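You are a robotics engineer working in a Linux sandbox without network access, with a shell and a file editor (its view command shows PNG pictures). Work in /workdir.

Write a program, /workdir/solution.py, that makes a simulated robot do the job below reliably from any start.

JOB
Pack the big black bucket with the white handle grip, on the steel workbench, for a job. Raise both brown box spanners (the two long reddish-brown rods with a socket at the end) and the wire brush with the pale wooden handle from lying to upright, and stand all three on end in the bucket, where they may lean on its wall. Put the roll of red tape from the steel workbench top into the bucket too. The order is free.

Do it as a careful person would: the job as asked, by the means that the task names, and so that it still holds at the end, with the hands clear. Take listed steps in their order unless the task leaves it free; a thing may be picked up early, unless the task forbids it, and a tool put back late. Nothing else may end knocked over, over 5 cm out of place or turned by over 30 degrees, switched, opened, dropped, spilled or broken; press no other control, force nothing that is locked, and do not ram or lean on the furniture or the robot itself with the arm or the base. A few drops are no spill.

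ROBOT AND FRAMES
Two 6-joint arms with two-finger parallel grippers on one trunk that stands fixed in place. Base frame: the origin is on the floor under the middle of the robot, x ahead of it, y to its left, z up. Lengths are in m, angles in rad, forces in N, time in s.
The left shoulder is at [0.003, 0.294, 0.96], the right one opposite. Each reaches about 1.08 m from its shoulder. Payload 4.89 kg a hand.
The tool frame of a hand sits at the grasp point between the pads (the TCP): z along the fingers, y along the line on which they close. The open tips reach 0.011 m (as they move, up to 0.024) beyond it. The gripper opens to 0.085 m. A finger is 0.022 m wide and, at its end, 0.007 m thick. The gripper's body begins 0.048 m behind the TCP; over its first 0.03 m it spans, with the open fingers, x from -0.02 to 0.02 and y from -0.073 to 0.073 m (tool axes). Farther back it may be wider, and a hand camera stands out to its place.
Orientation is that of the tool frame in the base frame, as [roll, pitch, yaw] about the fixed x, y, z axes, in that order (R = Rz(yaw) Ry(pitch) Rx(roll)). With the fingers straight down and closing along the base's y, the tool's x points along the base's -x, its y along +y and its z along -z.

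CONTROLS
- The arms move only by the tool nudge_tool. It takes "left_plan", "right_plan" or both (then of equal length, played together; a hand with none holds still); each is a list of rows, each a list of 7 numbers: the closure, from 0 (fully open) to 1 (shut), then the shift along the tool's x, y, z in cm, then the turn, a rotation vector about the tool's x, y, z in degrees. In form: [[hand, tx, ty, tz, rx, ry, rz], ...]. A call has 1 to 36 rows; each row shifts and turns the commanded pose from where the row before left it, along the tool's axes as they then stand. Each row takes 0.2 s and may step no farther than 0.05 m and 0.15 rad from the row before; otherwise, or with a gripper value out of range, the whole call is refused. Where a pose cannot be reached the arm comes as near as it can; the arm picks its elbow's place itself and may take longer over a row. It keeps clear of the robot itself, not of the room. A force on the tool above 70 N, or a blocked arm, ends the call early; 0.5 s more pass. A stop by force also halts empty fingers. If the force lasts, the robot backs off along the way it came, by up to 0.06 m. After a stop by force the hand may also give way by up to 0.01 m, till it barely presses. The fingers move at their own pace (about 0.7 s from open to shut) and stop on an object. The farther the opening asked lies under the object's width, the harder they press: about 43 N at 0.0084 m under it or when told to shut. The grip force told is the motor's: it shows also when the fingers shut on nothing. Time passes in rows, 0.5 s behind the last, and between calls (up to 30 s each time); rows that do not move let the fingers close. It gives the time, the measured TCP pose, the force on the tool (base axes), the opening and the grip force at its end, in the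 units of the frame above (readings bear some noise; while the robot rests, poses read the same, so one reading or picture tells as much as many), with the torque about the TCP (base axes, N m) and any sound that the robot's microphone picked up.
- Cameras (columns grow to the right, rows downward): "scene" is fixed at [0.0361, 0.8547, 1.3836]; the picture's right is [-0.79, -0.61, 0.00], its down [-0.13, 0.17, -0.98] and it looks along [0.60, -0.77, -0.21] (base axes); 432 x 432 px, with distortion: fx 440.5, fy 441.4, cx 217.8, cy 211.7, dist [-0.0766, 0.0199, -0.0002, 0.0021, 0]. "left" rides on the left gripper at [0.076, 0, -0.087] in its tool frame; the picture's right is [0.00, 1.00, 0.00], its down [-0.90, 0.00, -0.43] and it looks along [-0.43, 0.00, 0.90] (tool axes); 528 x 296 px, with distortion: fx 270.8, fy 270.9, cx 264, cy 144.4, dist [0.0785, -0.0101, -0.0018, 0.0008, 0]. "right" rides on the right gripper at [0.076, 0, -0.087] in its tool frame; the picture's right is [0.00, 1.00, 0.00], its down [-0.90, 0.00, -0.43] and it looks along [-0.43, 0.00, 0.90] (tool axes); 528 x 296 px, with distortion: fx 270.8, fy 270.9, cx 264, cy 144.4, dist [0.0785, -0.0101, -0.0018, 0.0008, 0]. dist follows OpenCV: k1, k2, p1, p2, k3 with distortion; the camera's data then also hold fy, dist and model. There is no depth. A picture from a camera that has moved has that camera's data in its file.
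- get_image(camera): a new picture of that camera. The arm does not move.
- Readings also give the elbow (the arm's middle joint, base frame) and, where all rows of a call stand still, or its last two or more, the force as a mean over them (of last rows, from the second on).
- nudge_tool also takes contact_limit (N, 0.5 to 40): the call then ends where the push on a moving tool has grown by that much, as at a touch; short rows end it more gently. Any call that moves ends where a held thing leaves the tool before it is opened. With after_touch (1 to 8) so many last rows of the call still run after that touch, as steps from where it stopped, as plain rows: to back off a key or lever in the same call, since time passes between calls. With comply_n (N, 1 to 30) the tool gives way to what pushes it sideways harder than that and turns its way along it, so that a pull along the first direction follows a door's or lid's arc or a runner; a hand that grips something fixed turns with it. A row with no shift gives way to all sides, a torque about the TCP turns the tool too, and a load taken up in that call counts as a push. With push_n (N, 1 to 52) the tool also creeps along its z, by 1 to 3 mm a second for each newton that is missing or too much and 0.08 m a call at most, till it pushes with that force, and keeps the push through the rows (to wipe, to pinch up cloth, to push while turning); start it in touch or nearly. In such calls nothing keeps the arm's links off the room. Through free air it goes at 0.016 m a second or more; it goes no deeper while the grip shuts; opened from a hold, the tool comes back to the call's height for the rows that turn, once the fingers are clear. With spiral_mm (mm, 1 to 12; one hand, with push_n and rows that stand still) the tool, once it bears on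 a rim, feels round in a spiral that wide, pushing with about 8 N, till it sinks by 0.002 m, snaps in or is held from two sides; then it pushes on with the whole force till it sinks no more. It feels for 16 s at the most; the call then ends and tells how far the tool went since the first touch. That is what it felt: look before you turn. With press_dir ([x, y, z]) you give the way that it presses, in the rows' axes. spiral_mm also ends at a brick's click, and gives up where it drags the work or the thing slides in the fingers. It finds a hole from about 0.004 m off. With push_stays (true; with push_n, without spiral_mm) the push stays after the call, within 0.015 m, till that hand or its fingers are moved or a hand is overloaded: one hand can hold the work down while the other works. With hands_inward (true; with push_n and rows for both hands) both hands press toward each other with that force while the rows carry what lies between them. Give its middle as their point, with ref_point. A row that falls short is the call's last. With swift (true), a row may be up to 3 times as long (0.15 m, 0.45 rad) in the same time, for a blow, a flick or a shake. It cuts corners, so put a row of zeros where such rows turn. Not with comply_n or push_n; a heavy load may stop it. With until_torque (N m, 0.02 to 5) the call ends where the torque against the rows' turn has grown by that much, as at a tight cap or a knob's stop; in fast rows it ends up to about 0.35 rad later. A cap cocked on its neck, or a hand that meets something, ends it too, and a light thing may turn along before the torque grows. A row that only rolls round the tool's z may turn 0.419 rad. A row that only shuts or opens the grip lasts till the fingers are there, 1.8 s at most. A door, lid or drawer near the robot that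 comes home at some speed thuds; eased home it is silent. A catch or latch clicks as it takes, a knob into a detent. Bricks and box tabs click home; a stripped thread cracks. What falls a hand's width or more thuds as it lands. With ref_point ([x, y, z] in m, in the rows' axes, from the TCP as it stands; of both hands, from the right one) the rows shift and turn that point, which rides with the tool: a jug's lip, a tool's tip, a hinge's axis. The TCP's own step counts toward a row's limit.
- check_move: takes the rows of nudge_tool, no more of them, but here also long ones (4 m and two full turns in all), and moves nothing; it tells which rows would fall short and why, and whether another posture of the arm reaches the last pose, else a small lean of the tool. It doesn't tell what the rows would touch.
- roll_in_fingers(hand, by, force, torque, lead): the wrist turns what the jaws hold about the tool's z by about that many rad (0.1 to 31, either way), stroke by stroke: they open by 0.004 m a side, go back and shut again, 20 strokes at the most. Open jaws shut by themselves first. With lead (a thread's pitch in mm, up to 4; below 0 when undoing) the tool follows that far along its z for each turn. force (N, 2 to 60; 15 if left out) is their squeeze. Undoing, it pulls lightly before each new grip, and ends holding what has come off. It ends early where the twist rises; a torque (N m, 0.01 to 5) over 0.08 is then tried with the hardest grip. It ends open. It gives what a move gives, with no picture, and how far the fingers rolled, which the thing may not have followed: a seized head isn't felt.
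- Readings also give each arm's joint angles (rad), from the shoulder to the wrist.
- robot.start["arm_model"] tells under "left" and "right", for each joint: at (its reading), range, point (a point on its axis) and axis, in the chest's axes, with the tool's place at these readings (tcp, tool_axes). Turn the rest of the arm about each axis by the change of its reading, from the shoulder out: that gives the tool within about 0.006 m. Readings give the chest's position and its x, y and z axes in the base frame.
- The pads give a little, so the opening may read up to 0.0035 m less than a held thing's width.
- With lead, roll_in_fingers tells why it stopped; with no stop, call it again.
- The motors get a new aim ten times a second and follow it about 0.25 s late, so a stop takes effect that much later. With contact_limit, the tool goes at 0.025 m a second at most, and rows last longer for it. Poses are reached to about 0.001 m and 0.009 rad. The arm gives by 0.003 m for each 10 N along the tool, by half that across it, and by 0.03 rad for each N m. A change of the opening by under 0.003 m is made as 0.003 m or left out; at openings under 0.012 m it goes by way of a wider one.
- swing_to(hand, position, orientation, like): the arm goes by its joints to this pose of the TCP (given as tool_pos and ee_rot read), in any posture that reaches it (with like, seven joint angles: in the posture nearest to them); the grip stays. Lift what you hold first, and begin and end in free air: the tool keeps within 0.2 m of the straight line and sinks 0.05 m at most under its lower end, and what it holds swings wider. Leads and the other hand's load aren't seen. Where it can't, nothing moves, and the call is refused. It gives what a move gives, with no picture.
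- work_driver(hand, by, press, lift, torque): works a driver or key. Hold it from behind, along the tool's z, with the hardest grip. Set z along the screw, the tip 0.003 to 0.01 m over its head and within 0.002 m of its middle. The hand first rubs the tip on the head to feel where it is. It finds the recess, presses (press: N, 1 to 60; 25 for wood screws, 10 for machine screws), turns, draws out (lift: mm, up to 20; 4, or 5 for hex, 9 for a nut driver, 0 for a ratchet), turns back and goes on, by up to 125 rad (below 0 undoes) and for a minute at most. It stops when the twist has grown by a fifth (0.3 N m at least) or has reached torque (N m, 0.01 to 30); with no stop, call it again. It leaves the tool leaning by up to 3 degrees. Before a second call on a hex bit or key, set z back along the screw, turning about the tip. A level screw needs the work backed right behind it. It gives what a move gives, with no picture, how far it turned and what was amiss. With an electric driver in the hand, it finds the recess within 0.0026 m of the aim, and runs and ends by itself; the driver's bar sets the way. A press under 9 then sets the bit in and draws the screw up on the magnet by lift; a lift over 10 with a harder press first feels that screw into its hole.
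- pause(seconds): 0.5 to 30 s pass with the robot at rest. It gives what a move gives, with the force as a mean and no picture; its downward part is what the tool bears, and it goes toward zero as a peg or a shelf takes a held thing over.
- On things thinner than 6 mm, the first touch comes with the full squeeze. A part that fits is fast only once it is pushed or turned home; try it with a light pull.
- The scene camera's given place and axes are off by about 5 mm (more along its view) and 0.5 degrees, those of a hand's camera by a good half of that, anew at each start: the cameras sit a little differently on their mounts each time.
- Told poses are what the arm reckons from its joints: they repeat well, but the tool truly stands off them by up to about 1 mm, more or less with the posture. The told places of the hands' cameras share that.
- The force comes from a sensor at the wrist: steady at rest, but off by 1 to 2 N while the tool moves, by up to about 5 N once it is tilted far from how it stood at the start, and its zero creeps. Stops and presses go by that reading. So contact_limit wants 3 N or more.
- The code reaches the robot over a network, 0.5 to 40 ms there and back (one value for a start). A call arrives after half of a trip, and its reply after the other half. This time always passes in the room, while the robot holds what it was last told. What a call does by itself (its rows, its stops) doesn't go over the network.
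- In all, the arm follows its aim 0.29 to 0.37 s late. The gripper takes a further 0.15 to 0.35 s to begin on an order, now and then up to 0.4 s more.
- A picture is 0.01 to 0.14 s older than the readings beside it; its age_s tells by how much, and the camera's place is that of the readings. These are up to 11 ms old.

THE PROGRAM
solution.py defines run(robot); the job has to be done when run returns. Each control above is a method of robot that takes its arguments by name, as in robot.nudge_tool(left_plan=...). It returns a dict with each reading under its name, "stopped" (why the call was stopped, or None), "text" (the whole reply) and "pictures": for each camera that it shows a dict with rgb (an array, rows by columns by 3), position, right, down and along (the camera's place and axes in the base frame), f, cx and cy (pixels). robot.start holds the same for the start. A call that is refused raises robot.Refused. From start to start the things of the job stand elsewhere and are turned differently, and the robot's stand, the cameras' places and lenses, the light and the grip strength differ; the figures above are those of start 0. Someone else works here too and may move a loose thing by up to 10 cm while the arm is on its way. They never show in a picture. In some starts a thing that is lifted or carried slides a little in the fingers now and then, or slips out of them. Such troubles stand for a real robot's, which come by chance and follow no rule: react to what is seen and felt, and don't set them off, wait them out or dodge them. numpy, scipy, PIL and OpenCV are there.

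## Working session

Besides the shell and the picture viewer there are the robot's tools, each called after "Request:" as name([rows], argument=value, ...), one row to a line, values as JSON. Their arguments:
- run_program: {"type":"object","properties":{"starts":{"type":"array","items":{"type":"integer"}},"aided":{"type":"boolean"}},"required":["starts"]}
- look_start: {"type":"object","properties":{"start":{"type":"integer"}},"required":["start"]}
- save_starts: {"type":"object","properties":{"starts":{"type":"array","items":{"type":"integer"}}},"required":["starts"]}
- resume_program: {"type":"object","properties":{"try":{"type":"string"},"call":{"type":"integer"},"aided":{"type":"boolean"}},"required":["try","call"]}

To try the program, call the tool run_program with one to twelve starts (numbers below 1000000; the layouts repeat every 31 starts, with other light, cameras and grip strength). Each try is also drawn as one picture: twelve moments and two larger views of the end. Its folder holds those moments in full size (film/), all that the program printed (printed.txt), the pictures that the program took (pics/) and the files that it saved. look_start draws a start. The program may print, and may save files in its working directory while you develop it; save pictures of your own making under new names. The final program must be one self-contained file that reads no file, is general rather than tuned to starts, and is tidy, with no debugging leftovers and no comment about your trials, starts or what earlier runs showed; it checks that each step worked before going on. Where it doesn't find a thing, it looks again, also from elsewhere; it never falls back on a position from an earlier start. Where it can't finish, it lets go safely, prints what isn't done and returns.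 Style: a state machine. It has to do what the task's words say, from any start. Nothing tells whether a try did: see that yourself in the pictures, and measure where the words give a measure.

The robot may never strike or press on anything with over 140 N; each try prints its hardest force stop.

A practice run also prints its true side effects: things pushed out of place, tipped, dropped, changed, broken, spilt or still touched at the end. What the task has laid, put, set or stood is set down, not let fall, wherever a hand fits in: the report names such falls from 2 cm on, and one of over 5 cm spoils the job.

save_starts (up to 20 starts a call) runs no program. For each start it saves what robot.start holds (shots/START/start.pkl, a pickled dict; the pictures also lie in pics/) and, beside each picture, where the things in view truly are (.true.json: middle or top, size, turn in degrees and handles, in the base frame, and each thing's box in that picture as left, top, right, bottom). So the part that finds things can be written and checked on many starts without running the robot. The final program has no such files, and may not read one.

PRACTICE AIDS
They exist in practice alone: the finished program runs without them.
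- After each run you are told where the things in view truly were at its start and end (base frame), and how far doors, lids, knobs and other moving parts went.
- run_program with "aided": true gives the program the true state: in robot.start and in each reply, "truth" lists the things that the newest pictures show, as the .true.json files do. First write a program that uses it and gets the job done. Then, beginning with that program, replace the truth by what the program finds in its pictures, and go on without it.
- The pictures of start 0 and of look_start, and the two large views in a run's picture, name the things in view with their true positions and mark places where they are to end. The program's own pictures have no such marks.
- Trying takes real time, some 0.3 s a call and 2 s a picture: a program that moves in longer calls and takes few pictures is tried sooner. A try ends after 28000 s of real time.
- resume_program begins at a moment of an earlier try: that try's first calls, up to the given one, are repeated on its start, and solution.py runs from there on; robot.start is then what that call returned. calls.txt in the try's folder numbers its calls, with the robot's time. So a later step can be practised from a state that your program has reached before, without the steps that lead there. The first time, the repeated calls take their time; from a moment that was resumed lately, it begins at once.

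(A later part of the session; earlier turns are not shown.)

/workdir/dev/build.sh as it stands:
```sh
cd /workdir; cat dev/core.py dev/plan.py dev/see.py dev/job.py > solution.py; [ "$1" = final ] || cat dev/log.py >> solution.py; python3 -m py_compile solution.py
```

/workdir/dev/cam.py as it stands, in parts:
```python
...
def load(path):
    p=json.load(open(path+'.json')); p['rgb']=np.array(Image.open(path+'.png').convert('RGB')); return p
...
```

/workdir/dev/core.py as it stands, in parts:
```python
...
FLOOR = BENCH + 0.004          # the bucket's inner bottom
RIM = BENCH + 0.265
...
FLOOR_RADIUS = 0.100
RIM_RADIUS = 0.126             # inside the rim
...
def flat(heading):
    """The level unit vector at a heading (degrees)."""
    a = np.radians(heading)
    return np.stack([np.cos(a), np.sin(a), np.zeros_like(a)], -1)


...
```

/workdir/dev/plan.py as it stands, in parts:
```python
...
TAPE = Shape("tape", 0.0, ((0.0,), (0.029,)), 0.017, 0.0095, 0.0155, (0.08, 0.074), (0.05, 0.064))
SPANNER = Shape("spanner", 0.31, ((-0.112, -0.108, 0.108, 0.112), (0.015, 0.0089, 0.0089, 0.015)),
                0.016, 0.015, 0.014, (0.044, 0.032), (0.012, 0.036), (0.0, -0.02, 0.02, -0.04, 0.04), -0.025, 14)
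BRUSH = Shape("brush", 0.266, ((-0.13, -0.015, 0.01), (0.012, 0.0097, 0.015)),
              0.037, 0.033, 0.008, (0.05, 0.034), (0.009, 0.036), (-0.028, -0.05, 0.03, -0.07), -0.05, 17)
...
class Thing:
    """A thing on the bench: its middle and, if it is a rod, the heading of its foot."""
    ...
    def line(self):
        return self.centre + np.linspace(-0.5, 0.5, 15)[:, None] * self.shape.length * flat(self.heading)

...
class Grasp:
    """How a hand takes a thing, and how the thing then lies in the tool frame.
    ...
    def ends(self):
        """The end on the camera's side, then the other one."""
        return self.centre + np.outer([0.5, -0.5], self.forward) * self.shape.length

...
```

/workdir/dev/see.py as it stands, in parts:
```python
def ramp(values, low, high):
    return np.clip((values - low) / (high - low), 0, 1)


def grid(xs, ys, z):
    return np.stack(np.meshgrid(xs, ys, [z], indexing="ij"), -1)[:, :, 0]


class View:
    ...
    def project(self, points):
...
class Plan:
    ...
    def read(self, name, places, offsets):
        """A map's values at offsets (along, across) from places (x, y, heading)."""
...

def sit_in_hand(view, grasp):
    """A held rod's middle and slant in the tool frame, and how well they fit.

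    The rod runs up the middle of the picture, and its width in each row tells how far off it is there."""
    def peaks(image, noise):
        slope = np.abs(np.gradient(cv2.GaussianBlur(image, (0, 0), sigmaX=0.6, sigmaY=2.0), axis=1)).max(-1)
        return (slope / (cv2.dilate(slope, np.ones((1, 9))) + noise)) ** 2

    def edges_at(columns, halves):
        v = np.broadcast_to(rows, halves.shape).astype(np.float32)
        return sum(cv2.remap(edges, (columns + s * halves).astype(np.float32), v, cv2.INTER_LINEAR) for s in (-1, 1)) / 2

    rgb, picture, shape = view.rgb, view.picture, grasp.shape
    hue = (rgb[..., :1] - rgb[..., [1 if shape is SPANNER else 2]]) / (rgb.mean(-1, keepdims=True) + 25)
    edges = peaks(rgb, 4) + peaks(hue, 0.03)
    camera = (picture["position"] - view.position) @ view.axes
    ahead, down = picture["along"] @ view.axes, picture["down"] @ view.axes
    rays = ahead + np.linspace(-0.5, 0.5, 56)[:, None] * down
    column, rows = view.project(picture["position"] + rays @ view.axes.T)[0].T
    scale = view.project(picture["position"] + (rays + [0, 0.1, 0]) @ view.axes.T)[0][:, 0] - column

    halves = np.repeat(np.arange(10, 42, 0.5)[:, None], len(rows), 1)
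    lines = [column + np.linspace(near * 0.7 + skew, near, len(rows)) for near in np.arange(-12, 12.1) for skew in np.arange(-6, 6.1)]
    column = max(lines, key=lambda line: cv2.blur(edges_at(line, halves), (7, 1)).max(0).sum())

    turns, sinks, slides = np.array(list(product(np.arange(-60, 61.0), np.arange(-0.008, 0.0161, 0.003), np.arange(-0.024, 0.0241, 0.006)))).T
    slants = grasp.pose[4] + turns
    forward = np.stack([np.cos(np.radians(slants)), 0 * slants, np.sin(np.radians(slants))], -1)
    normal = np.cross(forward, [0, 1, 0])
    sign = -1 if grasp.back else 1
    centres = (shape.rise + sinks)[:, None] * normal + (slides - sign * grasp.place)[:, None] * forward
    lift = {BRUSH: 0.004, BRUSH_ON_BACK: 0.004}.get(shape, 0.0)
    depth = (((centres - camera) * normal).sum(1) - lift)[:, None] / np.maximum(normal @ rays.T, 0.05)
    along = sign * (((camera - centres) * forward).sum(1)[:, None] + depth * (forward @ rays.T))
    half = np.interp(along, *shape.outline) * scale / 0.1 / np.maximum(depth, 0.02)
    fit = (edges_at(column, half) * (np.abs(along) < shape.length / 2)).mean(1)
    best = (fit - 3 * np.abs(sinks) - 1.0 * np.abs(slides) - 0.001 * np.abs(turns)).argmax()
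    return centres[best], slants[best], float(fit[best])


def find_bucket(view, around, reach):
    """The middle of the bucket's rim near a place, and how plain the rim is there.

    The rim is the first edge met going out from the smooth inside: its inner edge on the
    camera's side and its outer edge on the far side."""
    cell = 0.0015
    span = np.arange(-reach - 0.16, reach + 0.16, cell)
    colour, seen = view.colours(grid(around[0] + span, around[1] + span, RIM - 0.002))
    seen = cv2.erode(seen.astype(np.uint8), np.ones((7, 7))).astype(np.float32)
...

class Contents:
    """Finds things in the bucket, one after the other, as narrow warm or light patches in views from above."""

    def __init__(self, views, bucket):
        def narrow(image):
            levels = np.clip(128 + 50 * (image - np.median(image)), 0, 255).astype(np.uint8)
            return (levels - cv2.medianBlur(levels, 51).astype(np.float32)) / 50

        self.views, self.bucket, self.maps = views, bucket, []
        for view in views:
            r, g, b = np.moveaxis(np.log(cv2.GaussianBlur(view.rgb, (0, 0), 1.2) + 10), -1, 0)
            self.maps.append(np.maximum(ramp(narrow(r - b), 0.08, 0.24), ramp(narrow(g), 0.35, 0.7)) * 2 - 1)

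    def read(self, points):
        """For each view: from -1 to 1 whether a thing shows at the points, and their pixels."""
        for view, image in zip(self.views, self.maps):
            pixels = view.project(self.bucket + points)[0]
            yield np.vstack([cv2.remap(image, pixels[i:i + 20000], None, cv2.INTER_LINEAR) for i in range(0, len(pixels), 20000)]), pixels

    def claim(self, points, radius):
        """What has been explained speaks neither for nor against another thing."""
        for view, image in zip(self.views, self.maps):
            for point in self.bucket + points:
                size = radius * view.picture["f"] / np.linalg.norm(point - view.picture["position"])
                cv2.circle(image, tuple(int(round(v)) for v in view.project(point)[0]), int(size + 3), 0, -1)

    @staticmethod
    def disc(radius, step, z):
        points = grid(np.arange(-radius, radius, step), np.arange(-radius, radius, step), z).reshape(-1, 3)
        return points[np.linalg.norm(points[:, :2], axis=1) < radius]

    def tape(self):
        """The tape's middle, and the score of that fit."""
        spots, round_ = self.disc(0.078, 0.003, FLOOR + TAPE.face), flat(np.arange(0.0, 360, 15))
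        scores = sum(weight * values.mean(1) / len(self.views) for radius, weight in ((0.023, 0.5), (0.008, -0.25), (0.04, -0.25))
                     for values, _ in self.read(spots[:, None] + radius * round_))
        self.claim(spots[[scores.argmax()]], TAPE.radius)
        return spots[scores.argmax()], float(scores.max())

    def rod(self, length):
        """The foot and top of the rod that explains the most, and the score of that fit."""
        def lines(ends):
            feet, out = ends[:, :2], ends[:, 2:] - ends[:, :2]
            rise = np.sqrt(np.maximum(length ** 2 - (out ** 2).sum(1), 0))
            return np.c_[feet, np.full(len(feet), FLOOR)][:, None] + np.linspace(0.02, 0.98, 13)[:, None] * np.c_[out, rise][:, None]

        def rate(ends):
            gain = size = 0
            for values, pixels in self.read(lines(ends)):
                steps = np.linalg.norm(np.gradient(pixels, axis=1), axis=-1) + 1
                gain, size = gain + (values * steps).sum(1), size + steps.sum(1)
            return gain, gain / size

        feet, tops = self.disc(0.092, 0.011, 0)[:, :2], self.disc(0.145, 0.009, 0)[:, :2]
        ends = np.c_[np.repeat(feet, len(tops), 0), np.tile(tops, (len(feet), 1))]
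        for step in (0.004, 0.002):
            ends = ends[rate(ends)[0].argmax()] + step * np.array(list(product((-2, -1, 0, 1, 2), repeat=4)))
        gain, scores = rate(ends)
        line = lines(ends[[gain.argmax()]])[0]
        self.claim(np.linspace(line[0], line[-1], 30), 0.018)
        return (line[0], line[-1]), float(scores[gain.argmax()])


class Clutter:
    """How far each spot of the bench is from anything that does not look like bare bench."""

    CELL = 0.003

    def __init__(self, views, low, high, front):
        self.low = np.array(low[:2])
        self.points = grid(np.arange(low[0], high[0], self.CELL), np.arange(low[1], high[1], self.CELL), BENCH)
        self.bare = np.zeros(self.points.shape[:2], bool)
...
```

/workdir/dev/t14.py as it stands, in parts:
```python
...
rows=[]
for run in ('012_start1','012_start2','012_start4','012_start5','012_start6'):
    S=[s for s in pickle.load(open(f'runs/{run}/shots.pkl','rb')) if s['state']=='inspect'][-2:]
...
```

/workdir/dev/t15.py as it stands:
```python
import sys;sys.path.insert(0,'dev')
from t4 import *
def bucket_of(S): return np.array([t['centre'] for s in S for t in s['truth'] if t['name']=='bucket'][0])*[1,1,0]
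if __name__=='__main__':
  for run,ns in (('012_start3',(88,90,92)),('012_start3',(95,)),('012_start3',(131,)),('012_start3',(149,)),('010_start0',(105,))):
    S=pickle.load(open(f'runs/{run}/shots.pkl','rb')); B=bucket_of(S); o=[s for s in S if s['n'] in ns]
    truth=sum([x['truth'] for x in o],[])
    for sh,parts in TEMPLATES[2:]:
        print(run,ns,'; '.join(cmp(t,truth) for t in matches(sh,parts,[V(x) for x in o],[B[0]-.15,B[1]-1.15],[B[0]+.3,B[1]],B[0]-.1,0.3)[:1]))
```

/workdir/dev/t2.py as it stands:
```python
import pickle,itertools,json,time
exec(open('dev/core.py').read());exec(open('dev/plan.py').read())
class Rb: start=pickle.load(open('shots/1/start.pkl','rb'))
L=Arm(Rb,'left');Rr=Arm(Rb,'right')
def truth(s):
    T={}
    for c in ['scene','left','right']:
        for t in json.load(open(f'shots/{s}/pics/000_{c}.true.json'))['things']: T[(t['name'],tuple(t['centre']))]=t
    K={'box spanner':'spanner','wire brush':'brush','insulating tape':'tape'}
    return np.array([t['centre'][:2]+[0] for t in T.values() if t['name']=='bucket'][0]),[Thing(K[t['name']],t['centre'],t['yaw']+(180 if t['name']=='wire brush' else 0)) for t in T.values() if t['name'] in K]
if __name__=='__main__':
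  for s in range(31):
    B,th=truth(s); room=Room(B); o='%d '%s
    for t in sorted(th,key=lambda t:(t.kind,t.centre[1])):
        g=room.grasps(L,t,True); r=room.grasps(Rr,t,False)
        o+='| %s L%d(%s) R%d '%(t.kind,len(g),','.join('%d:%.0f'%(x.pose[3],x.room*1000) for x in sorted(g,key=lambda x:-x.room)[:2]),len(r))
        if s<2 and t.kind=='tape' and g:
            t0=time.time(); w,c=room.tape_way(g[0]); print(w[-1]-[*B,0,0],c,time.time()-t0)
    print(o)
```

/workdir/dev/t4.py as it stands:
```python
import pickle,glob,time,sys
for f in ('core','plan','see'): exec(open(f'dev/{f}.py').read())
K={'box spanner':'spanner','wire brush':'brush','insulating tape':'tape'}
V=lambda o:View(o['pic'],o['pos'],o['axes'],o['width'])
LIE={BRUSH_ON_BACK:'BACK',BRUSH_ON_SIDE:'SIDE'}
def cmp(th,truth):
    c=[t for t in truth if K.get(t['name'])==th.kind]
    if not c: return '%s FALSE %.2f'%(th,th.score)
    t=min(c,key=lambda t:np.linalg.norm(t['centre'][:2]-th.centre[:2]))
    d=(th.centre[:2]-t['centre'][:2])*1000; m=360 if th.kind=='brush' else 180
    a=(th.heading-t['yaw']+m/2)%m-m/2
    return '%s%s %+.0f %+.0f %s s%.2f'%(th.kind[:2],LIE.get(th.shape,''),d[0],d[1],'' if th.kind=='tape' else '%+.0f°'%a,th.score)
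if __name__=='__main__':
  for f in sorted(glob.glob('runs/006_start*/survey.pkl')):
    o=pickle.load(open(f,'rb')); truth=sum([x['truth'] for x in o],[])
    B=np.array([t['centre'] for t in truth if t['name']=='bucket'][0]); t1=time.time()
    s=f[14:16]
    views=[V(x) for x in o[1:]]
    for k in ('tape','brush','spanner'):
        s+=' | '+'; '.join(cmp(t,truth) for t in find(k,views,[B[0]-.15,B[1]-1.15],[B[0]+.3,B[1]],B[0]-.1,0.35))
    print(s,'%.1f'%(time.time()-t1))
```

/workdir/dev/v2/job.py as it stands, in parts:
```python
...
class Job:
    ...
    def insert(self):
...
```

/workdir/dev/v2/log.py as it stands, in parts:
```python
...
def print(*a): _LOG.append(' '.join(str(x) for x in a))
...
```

```bash
cd /workdir && cat > dev/t16.py <<'EOF'
import sys;sys.path.insert(0,'dev')
from t15 import *
from t2 import L
for f in sum([sorted(glob.glob(f'runs/{a}*/shots.pkl')) for a in sys.argv[1:]],[]):
    out=[]
    for s in pickle.load(open(f,'rb')):
        if s['cam']!='left' or s['state'] not in('grip','insert') or not 0.012<s['width']<0.03 or s['pos'][2]<1.1 and s['state']=='insert': continue
        T=[t for t in s['truth'] if t['name'] in K and t['name']!='insulating tape']
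        if not T: continue
        t=min(T,key=lambda t:np.linalg.norm(t['centre']-s['pos'])); k=K[t['name']]
        if np.linalg.norm(t['centre']-s['pos'])>0.08: continue
        tilt=np.degrees(np.arctan2(s['axes'][2,0],np.hypot(*s['axes'][:2,0])))
        true=t['tilt']-abs(tilt-40); sh=SPANNER if k=='spanner' else BRUSH
        g=Grasp(L,Thing(sh,(0,0)),0,40,sh.to_raise,.04)
        t0=time.time();c,sl,sc=sit_in_hand(V(s),g); g.centre,g.slant=c,sl
        d=(t['centre']-s['pos'])@s['axes']-c
        out.append('%s%d %.0f/%.0f a%.0f(%.1f)'%(k[0],s['n'],sl-40,true,1000*d@g.forward,sc))
    if out: print(f[9:15],' '.join(out),'%.2fs'%(time.time()-t0))
EOF
python3 dev/t16.py 012
cat > dev/t17.py <<'EOF'
import sys;sys.path.insert(0,'dev')
from t15 import *
for f in sum([sorted(glob.glob(f'runs/{a}*/shots.pkl')) for a in sys.argv[1:]],[]):
    S=[s for s in pickle.load(open(f,'rb')) if s['state']=='inspect']; out=[]; last=None
    for a,b in zip(S[::2],S[1::2]):
        B=bucket_of([a,b]); T=[t for t in a['truth'] if t['name'] in K and np.linalg.norm(t['centre'][:2]-B[:2])<0.13]
        if len(T)==last: continue
        last=len(T); t0=time.time()
        C=Contents([V(a),V(b)],B); p,sc=C.tape() if 1 else 0
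        tt=[t for t in T if K[t['name']]=='tape']
        o='T%.2f'%sc+('(%.0f)'%(1000*np.linalg.norm((p+B-tt[0]['centre'])[:2])) if tt else '!')
        R=sorted([t for t in T if K[t['name']]!='tape'],key=lambda t:t['name'],reverse=True)
        for t in R+[None]:
            (ft,tp),sc=C.rod(0.266 if t and K[t['name']]=='brush' else 0.31)
            if t: o+=' %.2f(%.0f)'%(sc,1000*min(np.linalg.norm(((ft+tp)/2+B-x['centre'])[:2]) for x in R))
            else: o+=' %.2f!'%sc
        out.append(o)
    print(f[9:15],' | '.join(out),'%.1fs'%(time.time()-t0))
EOF
python3 dev/t17.py 012
```

```text
start1 T0.02! 0.00! | T0.97(1) 0.15! | T0.94(1) 0.99(3) 0.14! | T0.94(1) 0.98(6) 0.98(4) 0.04! | T0.95(1) 0.99(4) 0.94(2) 0.86(9) 0.28! 1.8s
start2 T0.02! 0.00! | T0.98(2) 0.29! | T0.98(2) 1.00(5) 0.05! | T0.98(2) 0.97(8) 1.00(14) 0.06! | T0.97(2) 0.99(36) 0.99(14) 0.78(31) 0.94! 1.6s
start3 T0.00! 0.00! | T0.96(1) 0.20! 0.5s
start4 T0.03! 0.00! | T0.99(2) 0.02! | T1.00(2) 1.00(9) 0.19! | T0.99(2) 0.97(12) 1.00(15) 0.04! | T0.99(2) 0.95(16) 0.91(8) 1.00(14) 0.13! 1.6s
start5 T0.00! 0.00! | T0.84(2) 0.27! | T0.89(2) 0.97(6) 0.13! | T0.87(2) 0.99(13) 0.87(6) 0.29! | T0.86(2) 1.00(13) 1.00(4) 0.99(17) 0.26! 1.8s
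start6 T0.00! 0.00! | T0.97(5) 0.00! | T0.90(5) 1.00(4) 0.15! | T0.95(5) 1.00(6) 0.99(6) 0.06! | T0.98(5) 1.00(7) 1.00(15) 1.00(9) 0.23! 1.5sTraceback (most recent call last):
  File "/workdir/dev/t16.py", line 15, in <module>
    t0=time.time();c,sl,sc=sit_in_hand(V(s),g); g.centre,g.slant=c,sl
                           ~~~~~~~~~~~^^^^^^^^
  File "<string>", line 222, in sit_in_hand
ValueError: operands could not be broadcast together with shapes (296,528) (296,296) 
```

```bash
cd /workdir && python3 - <<'EOF'
s=open('dev/see.py').read()
s=s.replace("""        slope = np.abs(np.gradient(cv2.GaussianBlur(image, (0, 0), sigmaX=0.6, sigmaY=2.0), axis=1)).max(-1)
""","""        slope = np.abs(np.gradient(np.atleast_3d(cv2.GaussianBlur(image, (0, 0), sigmaX=0.6, sigmaY=2.0)), axis=1)).max(-1)
""")
s=s.replace("hue = (rgb[..., :1] - rgb[..., [1 if shape is SPANNER else 2]]) / (rgb.mean(-1, keepdims=True) + 25)","hue = (rgb[..., 0] - rgb[..., 1 if shape is SPANNER else 2]) / (rgb.mean(-1) + 25)")
open('dev/see.py','w').write(s)
EOF
python3 dev/t16.py 012
cat > dev/t18.py <<'EOF'
import sys;sys.path.insert(0,'dev')
from t15 import *
from PIL import Image
S=[s for s in pickle.load(open(f'runs/{sys.argv[1]}/shots.pkl','rb')) if s['state']=='inspect'][-2:]
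B=bucket_of(S); views=[V(s) for s in S]; C=Contents(views,B); m0=[m.copy() for m in C.maps]; C.tape()
ims=[(255*(v.rgb/255)**.6).astype(np.uint8).copy() for v in views]
for L,c in zip((.266,.31,.31,.31),((0,255,0),(255,0,0),(0,0,255),(255,255,0))):
    (f,t),sc=C.rod(L); print(f,t,sc)
    for v,im in zip(views,ims):
        p=v.project(B+np.array([f,t]))[0].astype(int); cv2.line(im,tuple(map(int,p[0])),tuple(map(int,p[1])),c)
Image.fromarray(np.vstack([np.hstack(ims),np.dstack([np.hstack(m0)*127+128]*3).astype(np.uint8)])).save('v/a.png')
EOF
python3 dev/t18.py 012_start2
```

```text
start1 b120 -4/-0 a-3(0.8) b122 -3/-0 a-3(0.8) b124 -4/-0 a-4(0.8) s197 0/32 a-11(0.8) s199 -5/0 a-12(0.9) s201 -3/1 a-12(0.8) s248 2/1 a-21(1.0) s250 -20/-43 a-27(0.6) s252 -18/-43 a-25(0.5) s254 -30/-42 a-31(0.7) 0.05s
start2 b94 -1/1 a-5(0.7) b96 -3/0 a-0(0.8) b98 -4/-0 a-0(0.8) s208 2/179 a-6(0.9) s252 1/179 a-3(0.9) s296 2/179 a-7(0.9) s298 -1/8 a-7(1.1) s300 0/16 a-7(0.8) s373 2/68 a-2(0.9) s375 -1/2 a-2(0.9) s377 -1/6 a-2(0.8) 0.05s
start4 b94 -5/1 a2(0.8) b96 -2/2 a3(0.8) b98 -1/2 a3(0.8) s144 17/15 a3(0.8) s146 14/15 a3(1.0) s148 15/15 a9(0.7) s194 17/15 a-4(0.8) s196 17/15 a2(0.9) s198 15/14 a8(0.7) 0.06s
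start5 b94 -1/1 a-1(0.8) b96 -4/-0 a-2(0.8) b98 -4/-0 a-3(0.8) s144 2/3 a-13(1.0) s146 -6/0 a-14(0.9) s148 -2/0 a-13(0.8) s195 2/-0 a-6(1.0) s197 -2/0 a-7(0.9) s199 -4/1 a-8(0.8) 0.07s
start6 b119 -6/-0 a-1(0.7) b121 -4/0 a0(0.8) b123 -3/-0 a0(0.8) s169 0/2 a1(1.0) s171 -4/0 a-0(1.0) s173 0/-0 a1(0.8) s220 2/2 a-0(1.0) s222 1/0 a-1(1.0) s224 0/-0 a-2(0.8) 0.05s
[0.08542    0.01418    0.85912383] [0.15358    0.02282    1.10506751] 0.9941602349281311
[ 0.01678    -0.04712     0.86004791] [ 0.05422    -0.10088     1.15034753] 0.9931067228317261
[0.00892    0.0968     0.86014765] [0.00508    0.1352     1.15523485] 0.7838869690895081
[-0.00796     0.04168     0.86019161] [-0.00604     0.02632     1.15738875] 0.9393444657325745
```

View /workdir/v/a.png

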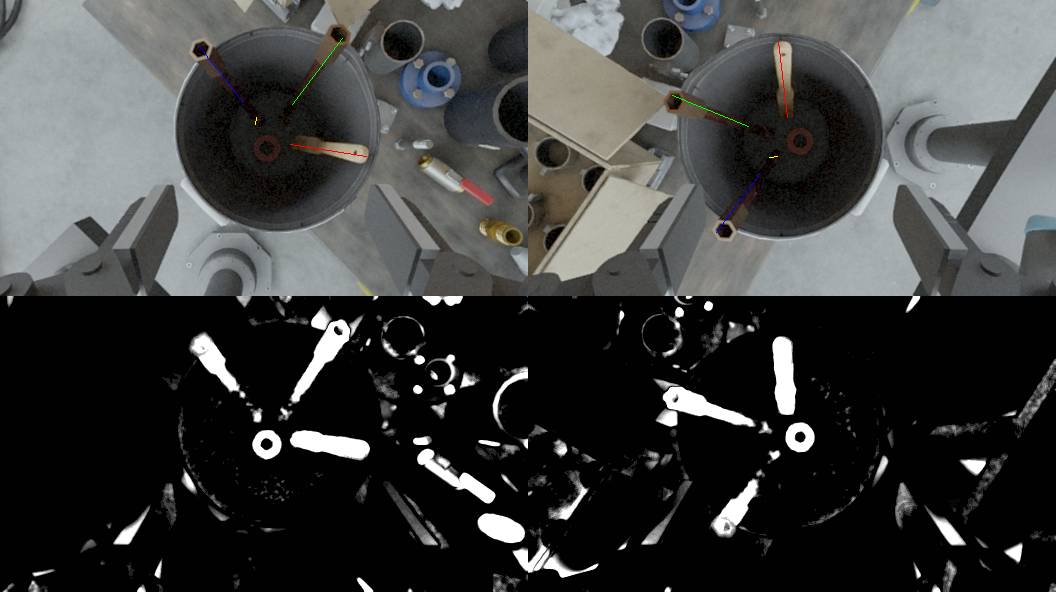

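```bash
cd /workdir && python3 - <<'EOF'
s=open('dev/see.py').read()
a=s.index("class Contents:"); b=s.index("class Clutter:")
s=s[:a]+'''class Contents:
    """Finds things in the bucket, one after the other, as narrow warm or light patches in views from above."""

    def __init__(self, views, bucket):
        def narrow(image):
            levels = np.clip(128 + 50 * (image - np.median(image)), 0, 255).astype(np.uint8)
            return (levels - cv2.medianBlur(levels, 51).astype(np.float32)) / 50

        self.views, self.bucket, self.maps = views, bucket, []
        for view in views:
            r, g, b = np.moveaxis(np.log(cv2.GaussianBlur(view.rgb, (0, 0), 1.2) + 10), -1, 0)
            warm, light = ramp(narrow(r - b), 0.08, 0.24), ramp(narrow(g), 0.2, 0.55)
            self.maps.append(2 * np.dstack([np.maximum(warm, ramp(light, 0.5, 1)), light]) - 1)

    def read(self, points, kind):
        """For each view: from -1 to 1 whether such a thing shows at the points."""
        for view, image in zip(self.views, self.maps):
            pixels, image = view.project(self.bucket + points)[0], image[..., int(kind == "brush")].copy()
            yield np.vstack([cv2.remap(image, pixels[i:i + 20000], None, cv2.INTER_LINEAR) for i in range(0, len(pixels), 20000)])

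    def claim(self, points, radius):
        """What has been explained speaks neither for nor against another thing."""
        for view, image in zip(self.views, self.maps):
            for point in self.bucket + points:
                size = radius * view.picture["f"] / np.linalg.norm(point - view.picture["position"])
                cv2.circle(image, tuple(int(round(v)) for v in view.project(point)[0]), int(size + 3), (0, 0), -1)

    @staticmethod
    def disc(radius, step, z):
        points = grid(np.arange(-radius, radius, step), np.arange(-radius, radius, step), z).reshape(-1, 3)
        return points[np.linalg.norm(points[:, :2], axis=1) < radius]

    def tape(self):
        """The tape's middle, and the score of that fit."""
        spots, circle = self.disc(0.078, 0.003, FLOOR + TAPE.face), flat(np.arange(0.0, 360, 15))
        scores = sum(weight * values.mean(1) / len(self.views) for radius, weight in ((0.023, 0.5), (0.008, -0.25), (0.04, -0.25))
                     for values in self.read(spots[:, None] + radius * circle, "tape"))
        self.claim(spots[[scores.argmax()]], TAPE.radius)
        return spots[scores.argmax()], float(scores.max())

    def rod(self, shape):
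        """The foot and top of the rod that explains the most, and the score of that fit. The depths are dim and count for less."""
        shares = np.linspace(0.02, 0.97, 14)

        def lines(ends):
            feet, out = ends[:, :2], ends[:, 2:] - ends[:, :2]
            rise = np.sqrt(np.maximum(shape.length ** 2 - (out ** 2).sum(1), 0))
            points = np.c_[feet, np.full(len(feet), FLOOR)][:, None] + shares[:, None] * np.c_[out, rise][:, None]
            wall = np.interp(points[..., 2], [FLOOR, RIM, RIM + 0.01], [FLOOR_RADIUS - 0.005, RIM_RADIUS, 1])
            return points[(np.linalg.norm(points[..., :2], axis=-1) < wall).all(1)]

        def rate(points):
            gain = size = 0
            for view, values in zip(self.views, self.read(points + 0.006 * flat(137.0 * np.arange(len(shares))), shape.kind)):
                spans = np.linalg.norm(np.diff(view.project(self.bucket + points[:, [0, -1]])[0], axis=1), axis=-1)[:, 0] + 30
                gain, size = gain + spans * np.maximum(values, -shares).mean(1), size + spans
            return gain, gain / size

        feet, tops = self.disc(0.092, 0.011, 0)[:, :2], self.disc(0.145, 0.009, 0)[:, :2]
        points = lines(np.c_[np.repeat(feet, len(tops), 0), np.tile(tops, (len(feet), 1))])
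        for step in (0.004, 0.002):
            line = points[rate(points)[0].argmax()]
            points = lines(line[[0, -1], :2].ravel() + step * np.array(list(product((-2, -1, 0, 1, 2), repeat=4))))
        gain, scores = rate(points)
        line = points[gain.argmax()]
        self.claim(np.linspace(line[0], line[-1], 30), 0.018)
        return (line[0], line[-1]), float(scores[gain.argmax()])


'''+s[b:]
open('dev/see.py','w').write(s)
EOF
sed -i "s/C.rod(0.266 if t and K\[t\['name'\]\]=='brush' else 0.31)/C.rod(BRUSH if (K[t['name']]=='brush' if t else not R) else SPANNER)/" dev/t17.py; sed -i 's/(.266,.31,.31,.31)/(BRUSH,SPANNER,SPANNER,SPANNER)/; s/m0=\[m.copy()/m0=[m[...,0].copy()/' dev/t18.py; python3 dev/t17.py 012
cat > dev/t19.py <<'EOF'
import sys;sys.path.insert(0,'dev')
from t15 import *
from t2 import L
from PIL import Image
src=open('dev/see.py').read(); a=src.index('def sit_in_hand'); b=src.index('def find_bucket')
exec(src[a:b].replace("return centres[best], slants[best], float(fit[best])","return locals()"))
ims=[]
for run,n,k in (('012_start1',250,SPANNER),('012_start1',199,SPANNER),('012_start6',121,BRUSH)):
    s=[s for s in pickle.load(open(f'runs/{run}/shots.pkl','rb')) if s['n']==n][0]
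    o=sit_in_hand(V(s),Grasp(L,Thing(k,(0,0)),0,40,k.to_raise,.04)); b=o['best']
    print(n,o['turns'][b],o['sinks'][b],o['slides'][b],o['fit'][b],'| free',[o[x][o['fit'].argmax()].round(3) for x in('turns','sinks','slides','fit')])
    im=cv2.resize(np.dstack([np.clip(o['edges']*170,0,255)]*3).astype(np.uint8)[:,204:334],None,fx=3,fy=2.5)
    for c,h,r in zip(o['column'],o['half'][b],o['rows']):
        for sg in(-1,1): cv2.circle(im,(int((c+sg*h-204+.5)*3),int(r*2.5)),2,(255,0,0),-1)
    ims.append(im)
Image.fromarray(np.hstack(ims)).save('v/a.png')
EOF
python3 dev/t19.py
```

```text
start1 T0.02! 0.00! | T0.97(1) 0.00! | T0.94(1) 1.00(9) 0.73! | T0.94(1) 1.00(7) 0.81(5) 0.73! | T0.95(1) 0.99(7) 0.78(4) 0.64(4) 0.23! 1.9s
start2 T0.02! 0.00! | T0.98(2) 0.00! | T0.98(2) 0.98(3) 0.14! | T0.98(2) 0.99(4) 0.80(13) 0.14! | T0.97(2) 0.99(6) 0.95(22) 0.51(13) 0.69! 1.7s
start3 T0.00! 0.00! | T0.96(1) 0.00! 0.4s
start4 T0.03! 0.00! | T0.99(2) 0.00! | T1.00(2) 0.85(3) 0.27! | T0.99(2) 0.85(4) 0.96(8) 0.17! | T0.99(2) 0.84(6) 0.82(19) 0.85(9) 0.07! 1.8s
start5 T0.00! 0.00! | T0.84(2) 0.00! | T0.89(2) 0.99(7) 0.21! | T0.87(2) 0.99(10) 0.90(3) 0.81! | T0.86(2) 0.98(7) 1.00(5) 0.82(2) 0.20! 2.0s
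start6 T0.00! 0.00! | T0.97(5) 0.00! | T0.90(5) 0.99(1) 0.33! | T0.95(5) 0.99(8) 0.91(4) 0.21! | T0.98(5) 0.99(1) 0.99(6) 0.90(10) 0.14! 1.9s
250 -20.0 0.016 -6.938893903907228e-18 0.60631466 | free [np.float64(-20.0), np.float64(0.016), np.float64(-0.024), np.float32(0.606)]
199 -5.0 0.006999999999999999 -6.938893903907228e-18 0.89844835 | free [np.float64(-5.0), np.float64(0.007), np.float64(-0.018), np.float32(0.898)]
121 -4.0 0.004 -6.938893903907228e-18 0.8356405 | free [np.float64(-6.0), np.float64(0.007), np.float64(-0.0), np.float32(0.837)]
```

View /workdir/v/a.png

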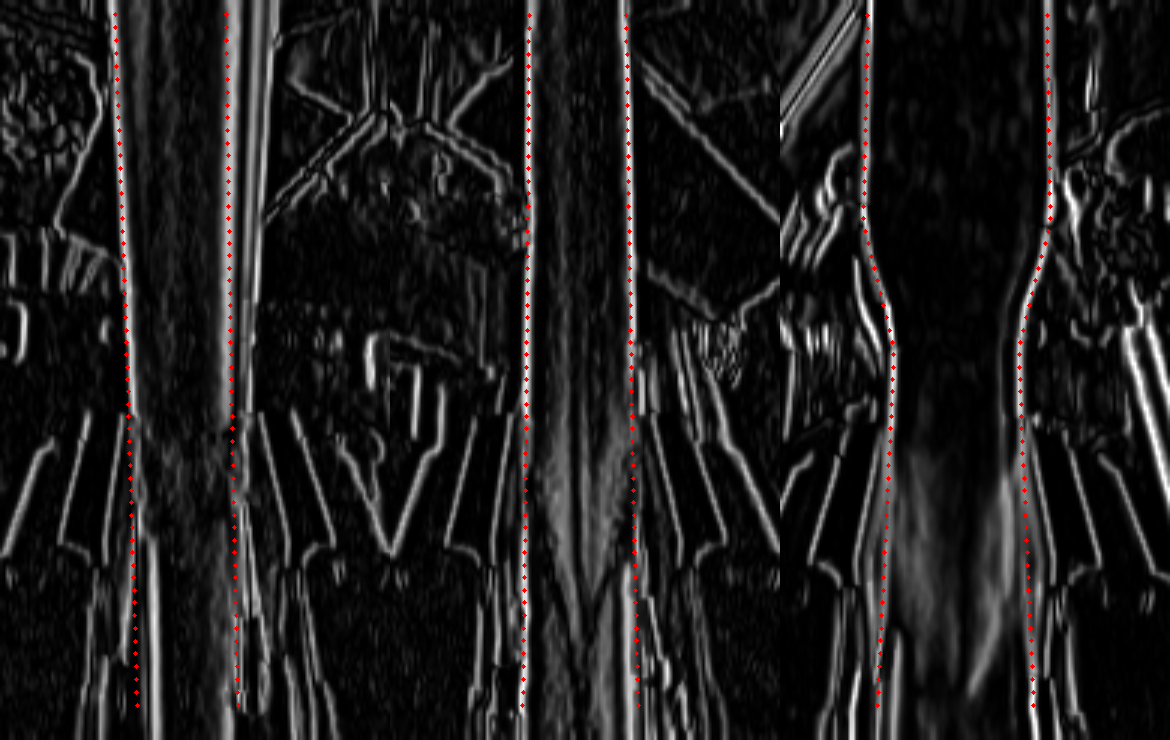

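```bash
cd /workdir && python3 - <<'EOF'
s=open('dev/see.py').read()
s=s.replace("""            gain = size = 0
            for view""","""            gain = 0
            for view""")
s=s.replace("""                gain, size = gain + spans * np.maximum(values, -shares).mean(1), size + spans
            return gain, gain / size
""","""                gain = gain + spans * np.maximum(values, -shares).mean(1)
            return gain
""")
s=s.replace("line = points[rate(points)[0].argmax()]","line = points[rate(points).argmax()]")
s=s.replace("""        gain, scores = rate(points)
        line = points[gain.argmax()]
        self.claim(np.linspace(line[0], line[-1], 30), 0.018)
        return (line[0], line[-1]), float(scores[gain.argmax()])
""","""        line = points[rate(points).argmax()]
        top = line[-4:, None] + (0.006 if shape is BRUSH else 0.011) * flat(np.arange(0.0, 360, 45))
        score = np.mean([values.mean() for values in self.read(top, shape.kind)])
        self.claim(np.linspace(line[0], line[-1], 30), 0.02)
        return (line[0], line[-1]), float(score)
""")
s=s.replace("and the score of that fit. The depths are dim and count for less.","and how well its top shows. The depths are dim and count for less.")
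s=s.replace("half = np.interp(along, *shape.outline) * scale / 0.1 / np.maximum(depth, 0.02)","half = 0.975 * np.interp(along, *shape.outline) * scale / 0.1 / np.maximum(depth, 0.02)")
s=s.replace("fit - 3 * np.abs(sinks)","fit - 6 * np.abs(sinks)").replace("np.arange(-0.008, 0.0161, 0.003)","np.arange(-0.008, 0.0161, 0.002)")
open('dev/see.py','w').write(s)
EOF
python3 dev/t17.py 012; python3 dev/t16.py 012 | sed 's/ a-*[0-9]*(/(/g'
```

```text
start1 T0.02! 0.00! | T0.97(1) 0.00! | T0.94(1) 0.99(9) -0.17! | T0.94(1) 0.96(7) 0.68(5) 0.00! | T0.95(1) 0.97(7) 0.63(4) 0.57(4) -0.04! 1.8s
start2 T0.02! 0.00! | T0.98(2) -0.16! | T0.98(2) 0.94(3) 0.00! | T0.98(2) 0.98(4) 0.57(13) 0.00! | T0.97(2) 0.97(6) 0.85(22) 0.67(13) -0.13! 1.6s
start3 T0.00! 0.00! | T0.96(1) -0.01! 0.4s
start4 T0.03! 0.00! | T0.99(2) 0.00! | T1.00(2) 0.05(3) 0.00! | T0.99(2) 0.21(4) 0.61(8) -0.04! | T0.99(2) 0.07(6) 0.05(19) 0.42(9) -0.11! 1.8s
start5 T0.00! -0.01! | T0.84(2) 0.00! | T0.89(2) 0.98(7) 0.00! | T0.87(2) 0.97(10) 0.56(3) -0.24! | T0.86(2) 0.95(7) 0.85(5) 0.54(2) 0.00! 1.6s
start6 T0.00! -0.02! | T0.97(5) 0.00! | T0.90(5) 0.97(1) -0.09! | T0.95(5) 0.95(8) 0.61(4) -0.04! | T0.98(5) 0.90(1) 0.77(6) 0.66(10) -0.05! 1.8s
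start1 b120 -3/-0(0.8) b122 -3/-0(0.8) b124 -3/-0(0.8) s197 0/32(0.8) s199 -2/0(0.9) s201 -3/1(0.8) s248 1/1(1.0) s250 -14/-43(0.6) s252 -13/-43(0.5) s254 -29/-42(0.7) 0.07s
start2 b94 -1/1(0.7) b96 -3/0(0.8) b98 -2/-0(0.8) s208 2/179(0.9) s252 1/179(0.9) s296 3/179(0.9) s298 -1/8(1.1) s300 0/16(0.7) s373 2/68(0.9) s375 -1/2(0.9) s377 -2/6(0.8) 0.06s
start4 b94 -4/1(0.8) b96 -2/2(0.8) b98 -1/2(0.8) s144 16/15(0.8) s146 16/15(1.0) s148 15/15(0.7) s194 16/15(0.8) s196 16/15(0.9) s198 15/14(0.7) 0.06s
start5 b94 -3/1(0.8) b96 -3/-0(0.8) b98 -4/-0(0.8) s144 1/3(1.0) s146 -5/0(0.9) s148 -4/0(0.8) s195 1/-0(1.0) s197 1/0(0.9) s199 -3/1(0.8) 0.06s
start6 b119 -5/-0(0.8) b121 -3/0(0.8) b123 -3/-0(0.8) s169 1/2(1.0) s171 -4/0(1.0) s173 -2/-0(0.8) s220 1/2(1.0) s222 -1/0(1.0) s224 0/-0(0.8) 0.06s
```

```bash
cd /workdir && python3 - <<'EOF'
s=open('dev/see.py').read()
s=s.replace("(0.006 if shape is BRUSH else 0.011) * flat","(0.005 if shape is BRUSH else 0.009) * flat")
s=s.replace("score = np.mean([values.mean() for values in self.read(top, shape.kind)])","score = np.mean([np.maximum(values, 0).mean() for values in self.read(top, shape.kind)])")
open('dev/see.py','w').write(s)
EOF
python3 dev/t17.py 012 | sed 's/T[0-9.]*[(!][0-9)]*//g'
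```

```text
start1  0.00! |  0.00! |  0.99(9) 0.26! |  0.95(7) 0.90(5) 0.00! |  0.98(7) 0.88(4) 0.83(4) 0.00! 1.8s
start2  0.00! |  0.00! |  0.99(3) 0.00! |  1.00(4) 0.82(13) 0.00! |  1.00(6) 0.92(22) 0.84(13) 0.00! 1.7s
start3  0.00! |  0.00! 0.4s
start4  0.00! |  0.00! |  0.54(3) 0.00! |  0.58(4) 0.84(8) 0.00! |  0.55(6) 0.49(19) 0.74(9) 0.06! 1.9s
start5  0.00! |  0.00! |  0.99(7) 0.00! |  0.99(10) 0.81(3) 0.25! |  0.98(7) 0.97(5) 0.76(2) 0.00! 2.4s
start6  0.00! |  0.00! |  0.98(1) 0.00! |  0.96(8) 0.84(4) 0.00! |  0.91(1) 0.90(6) 0.86(10) 0.00! 1.8s
```

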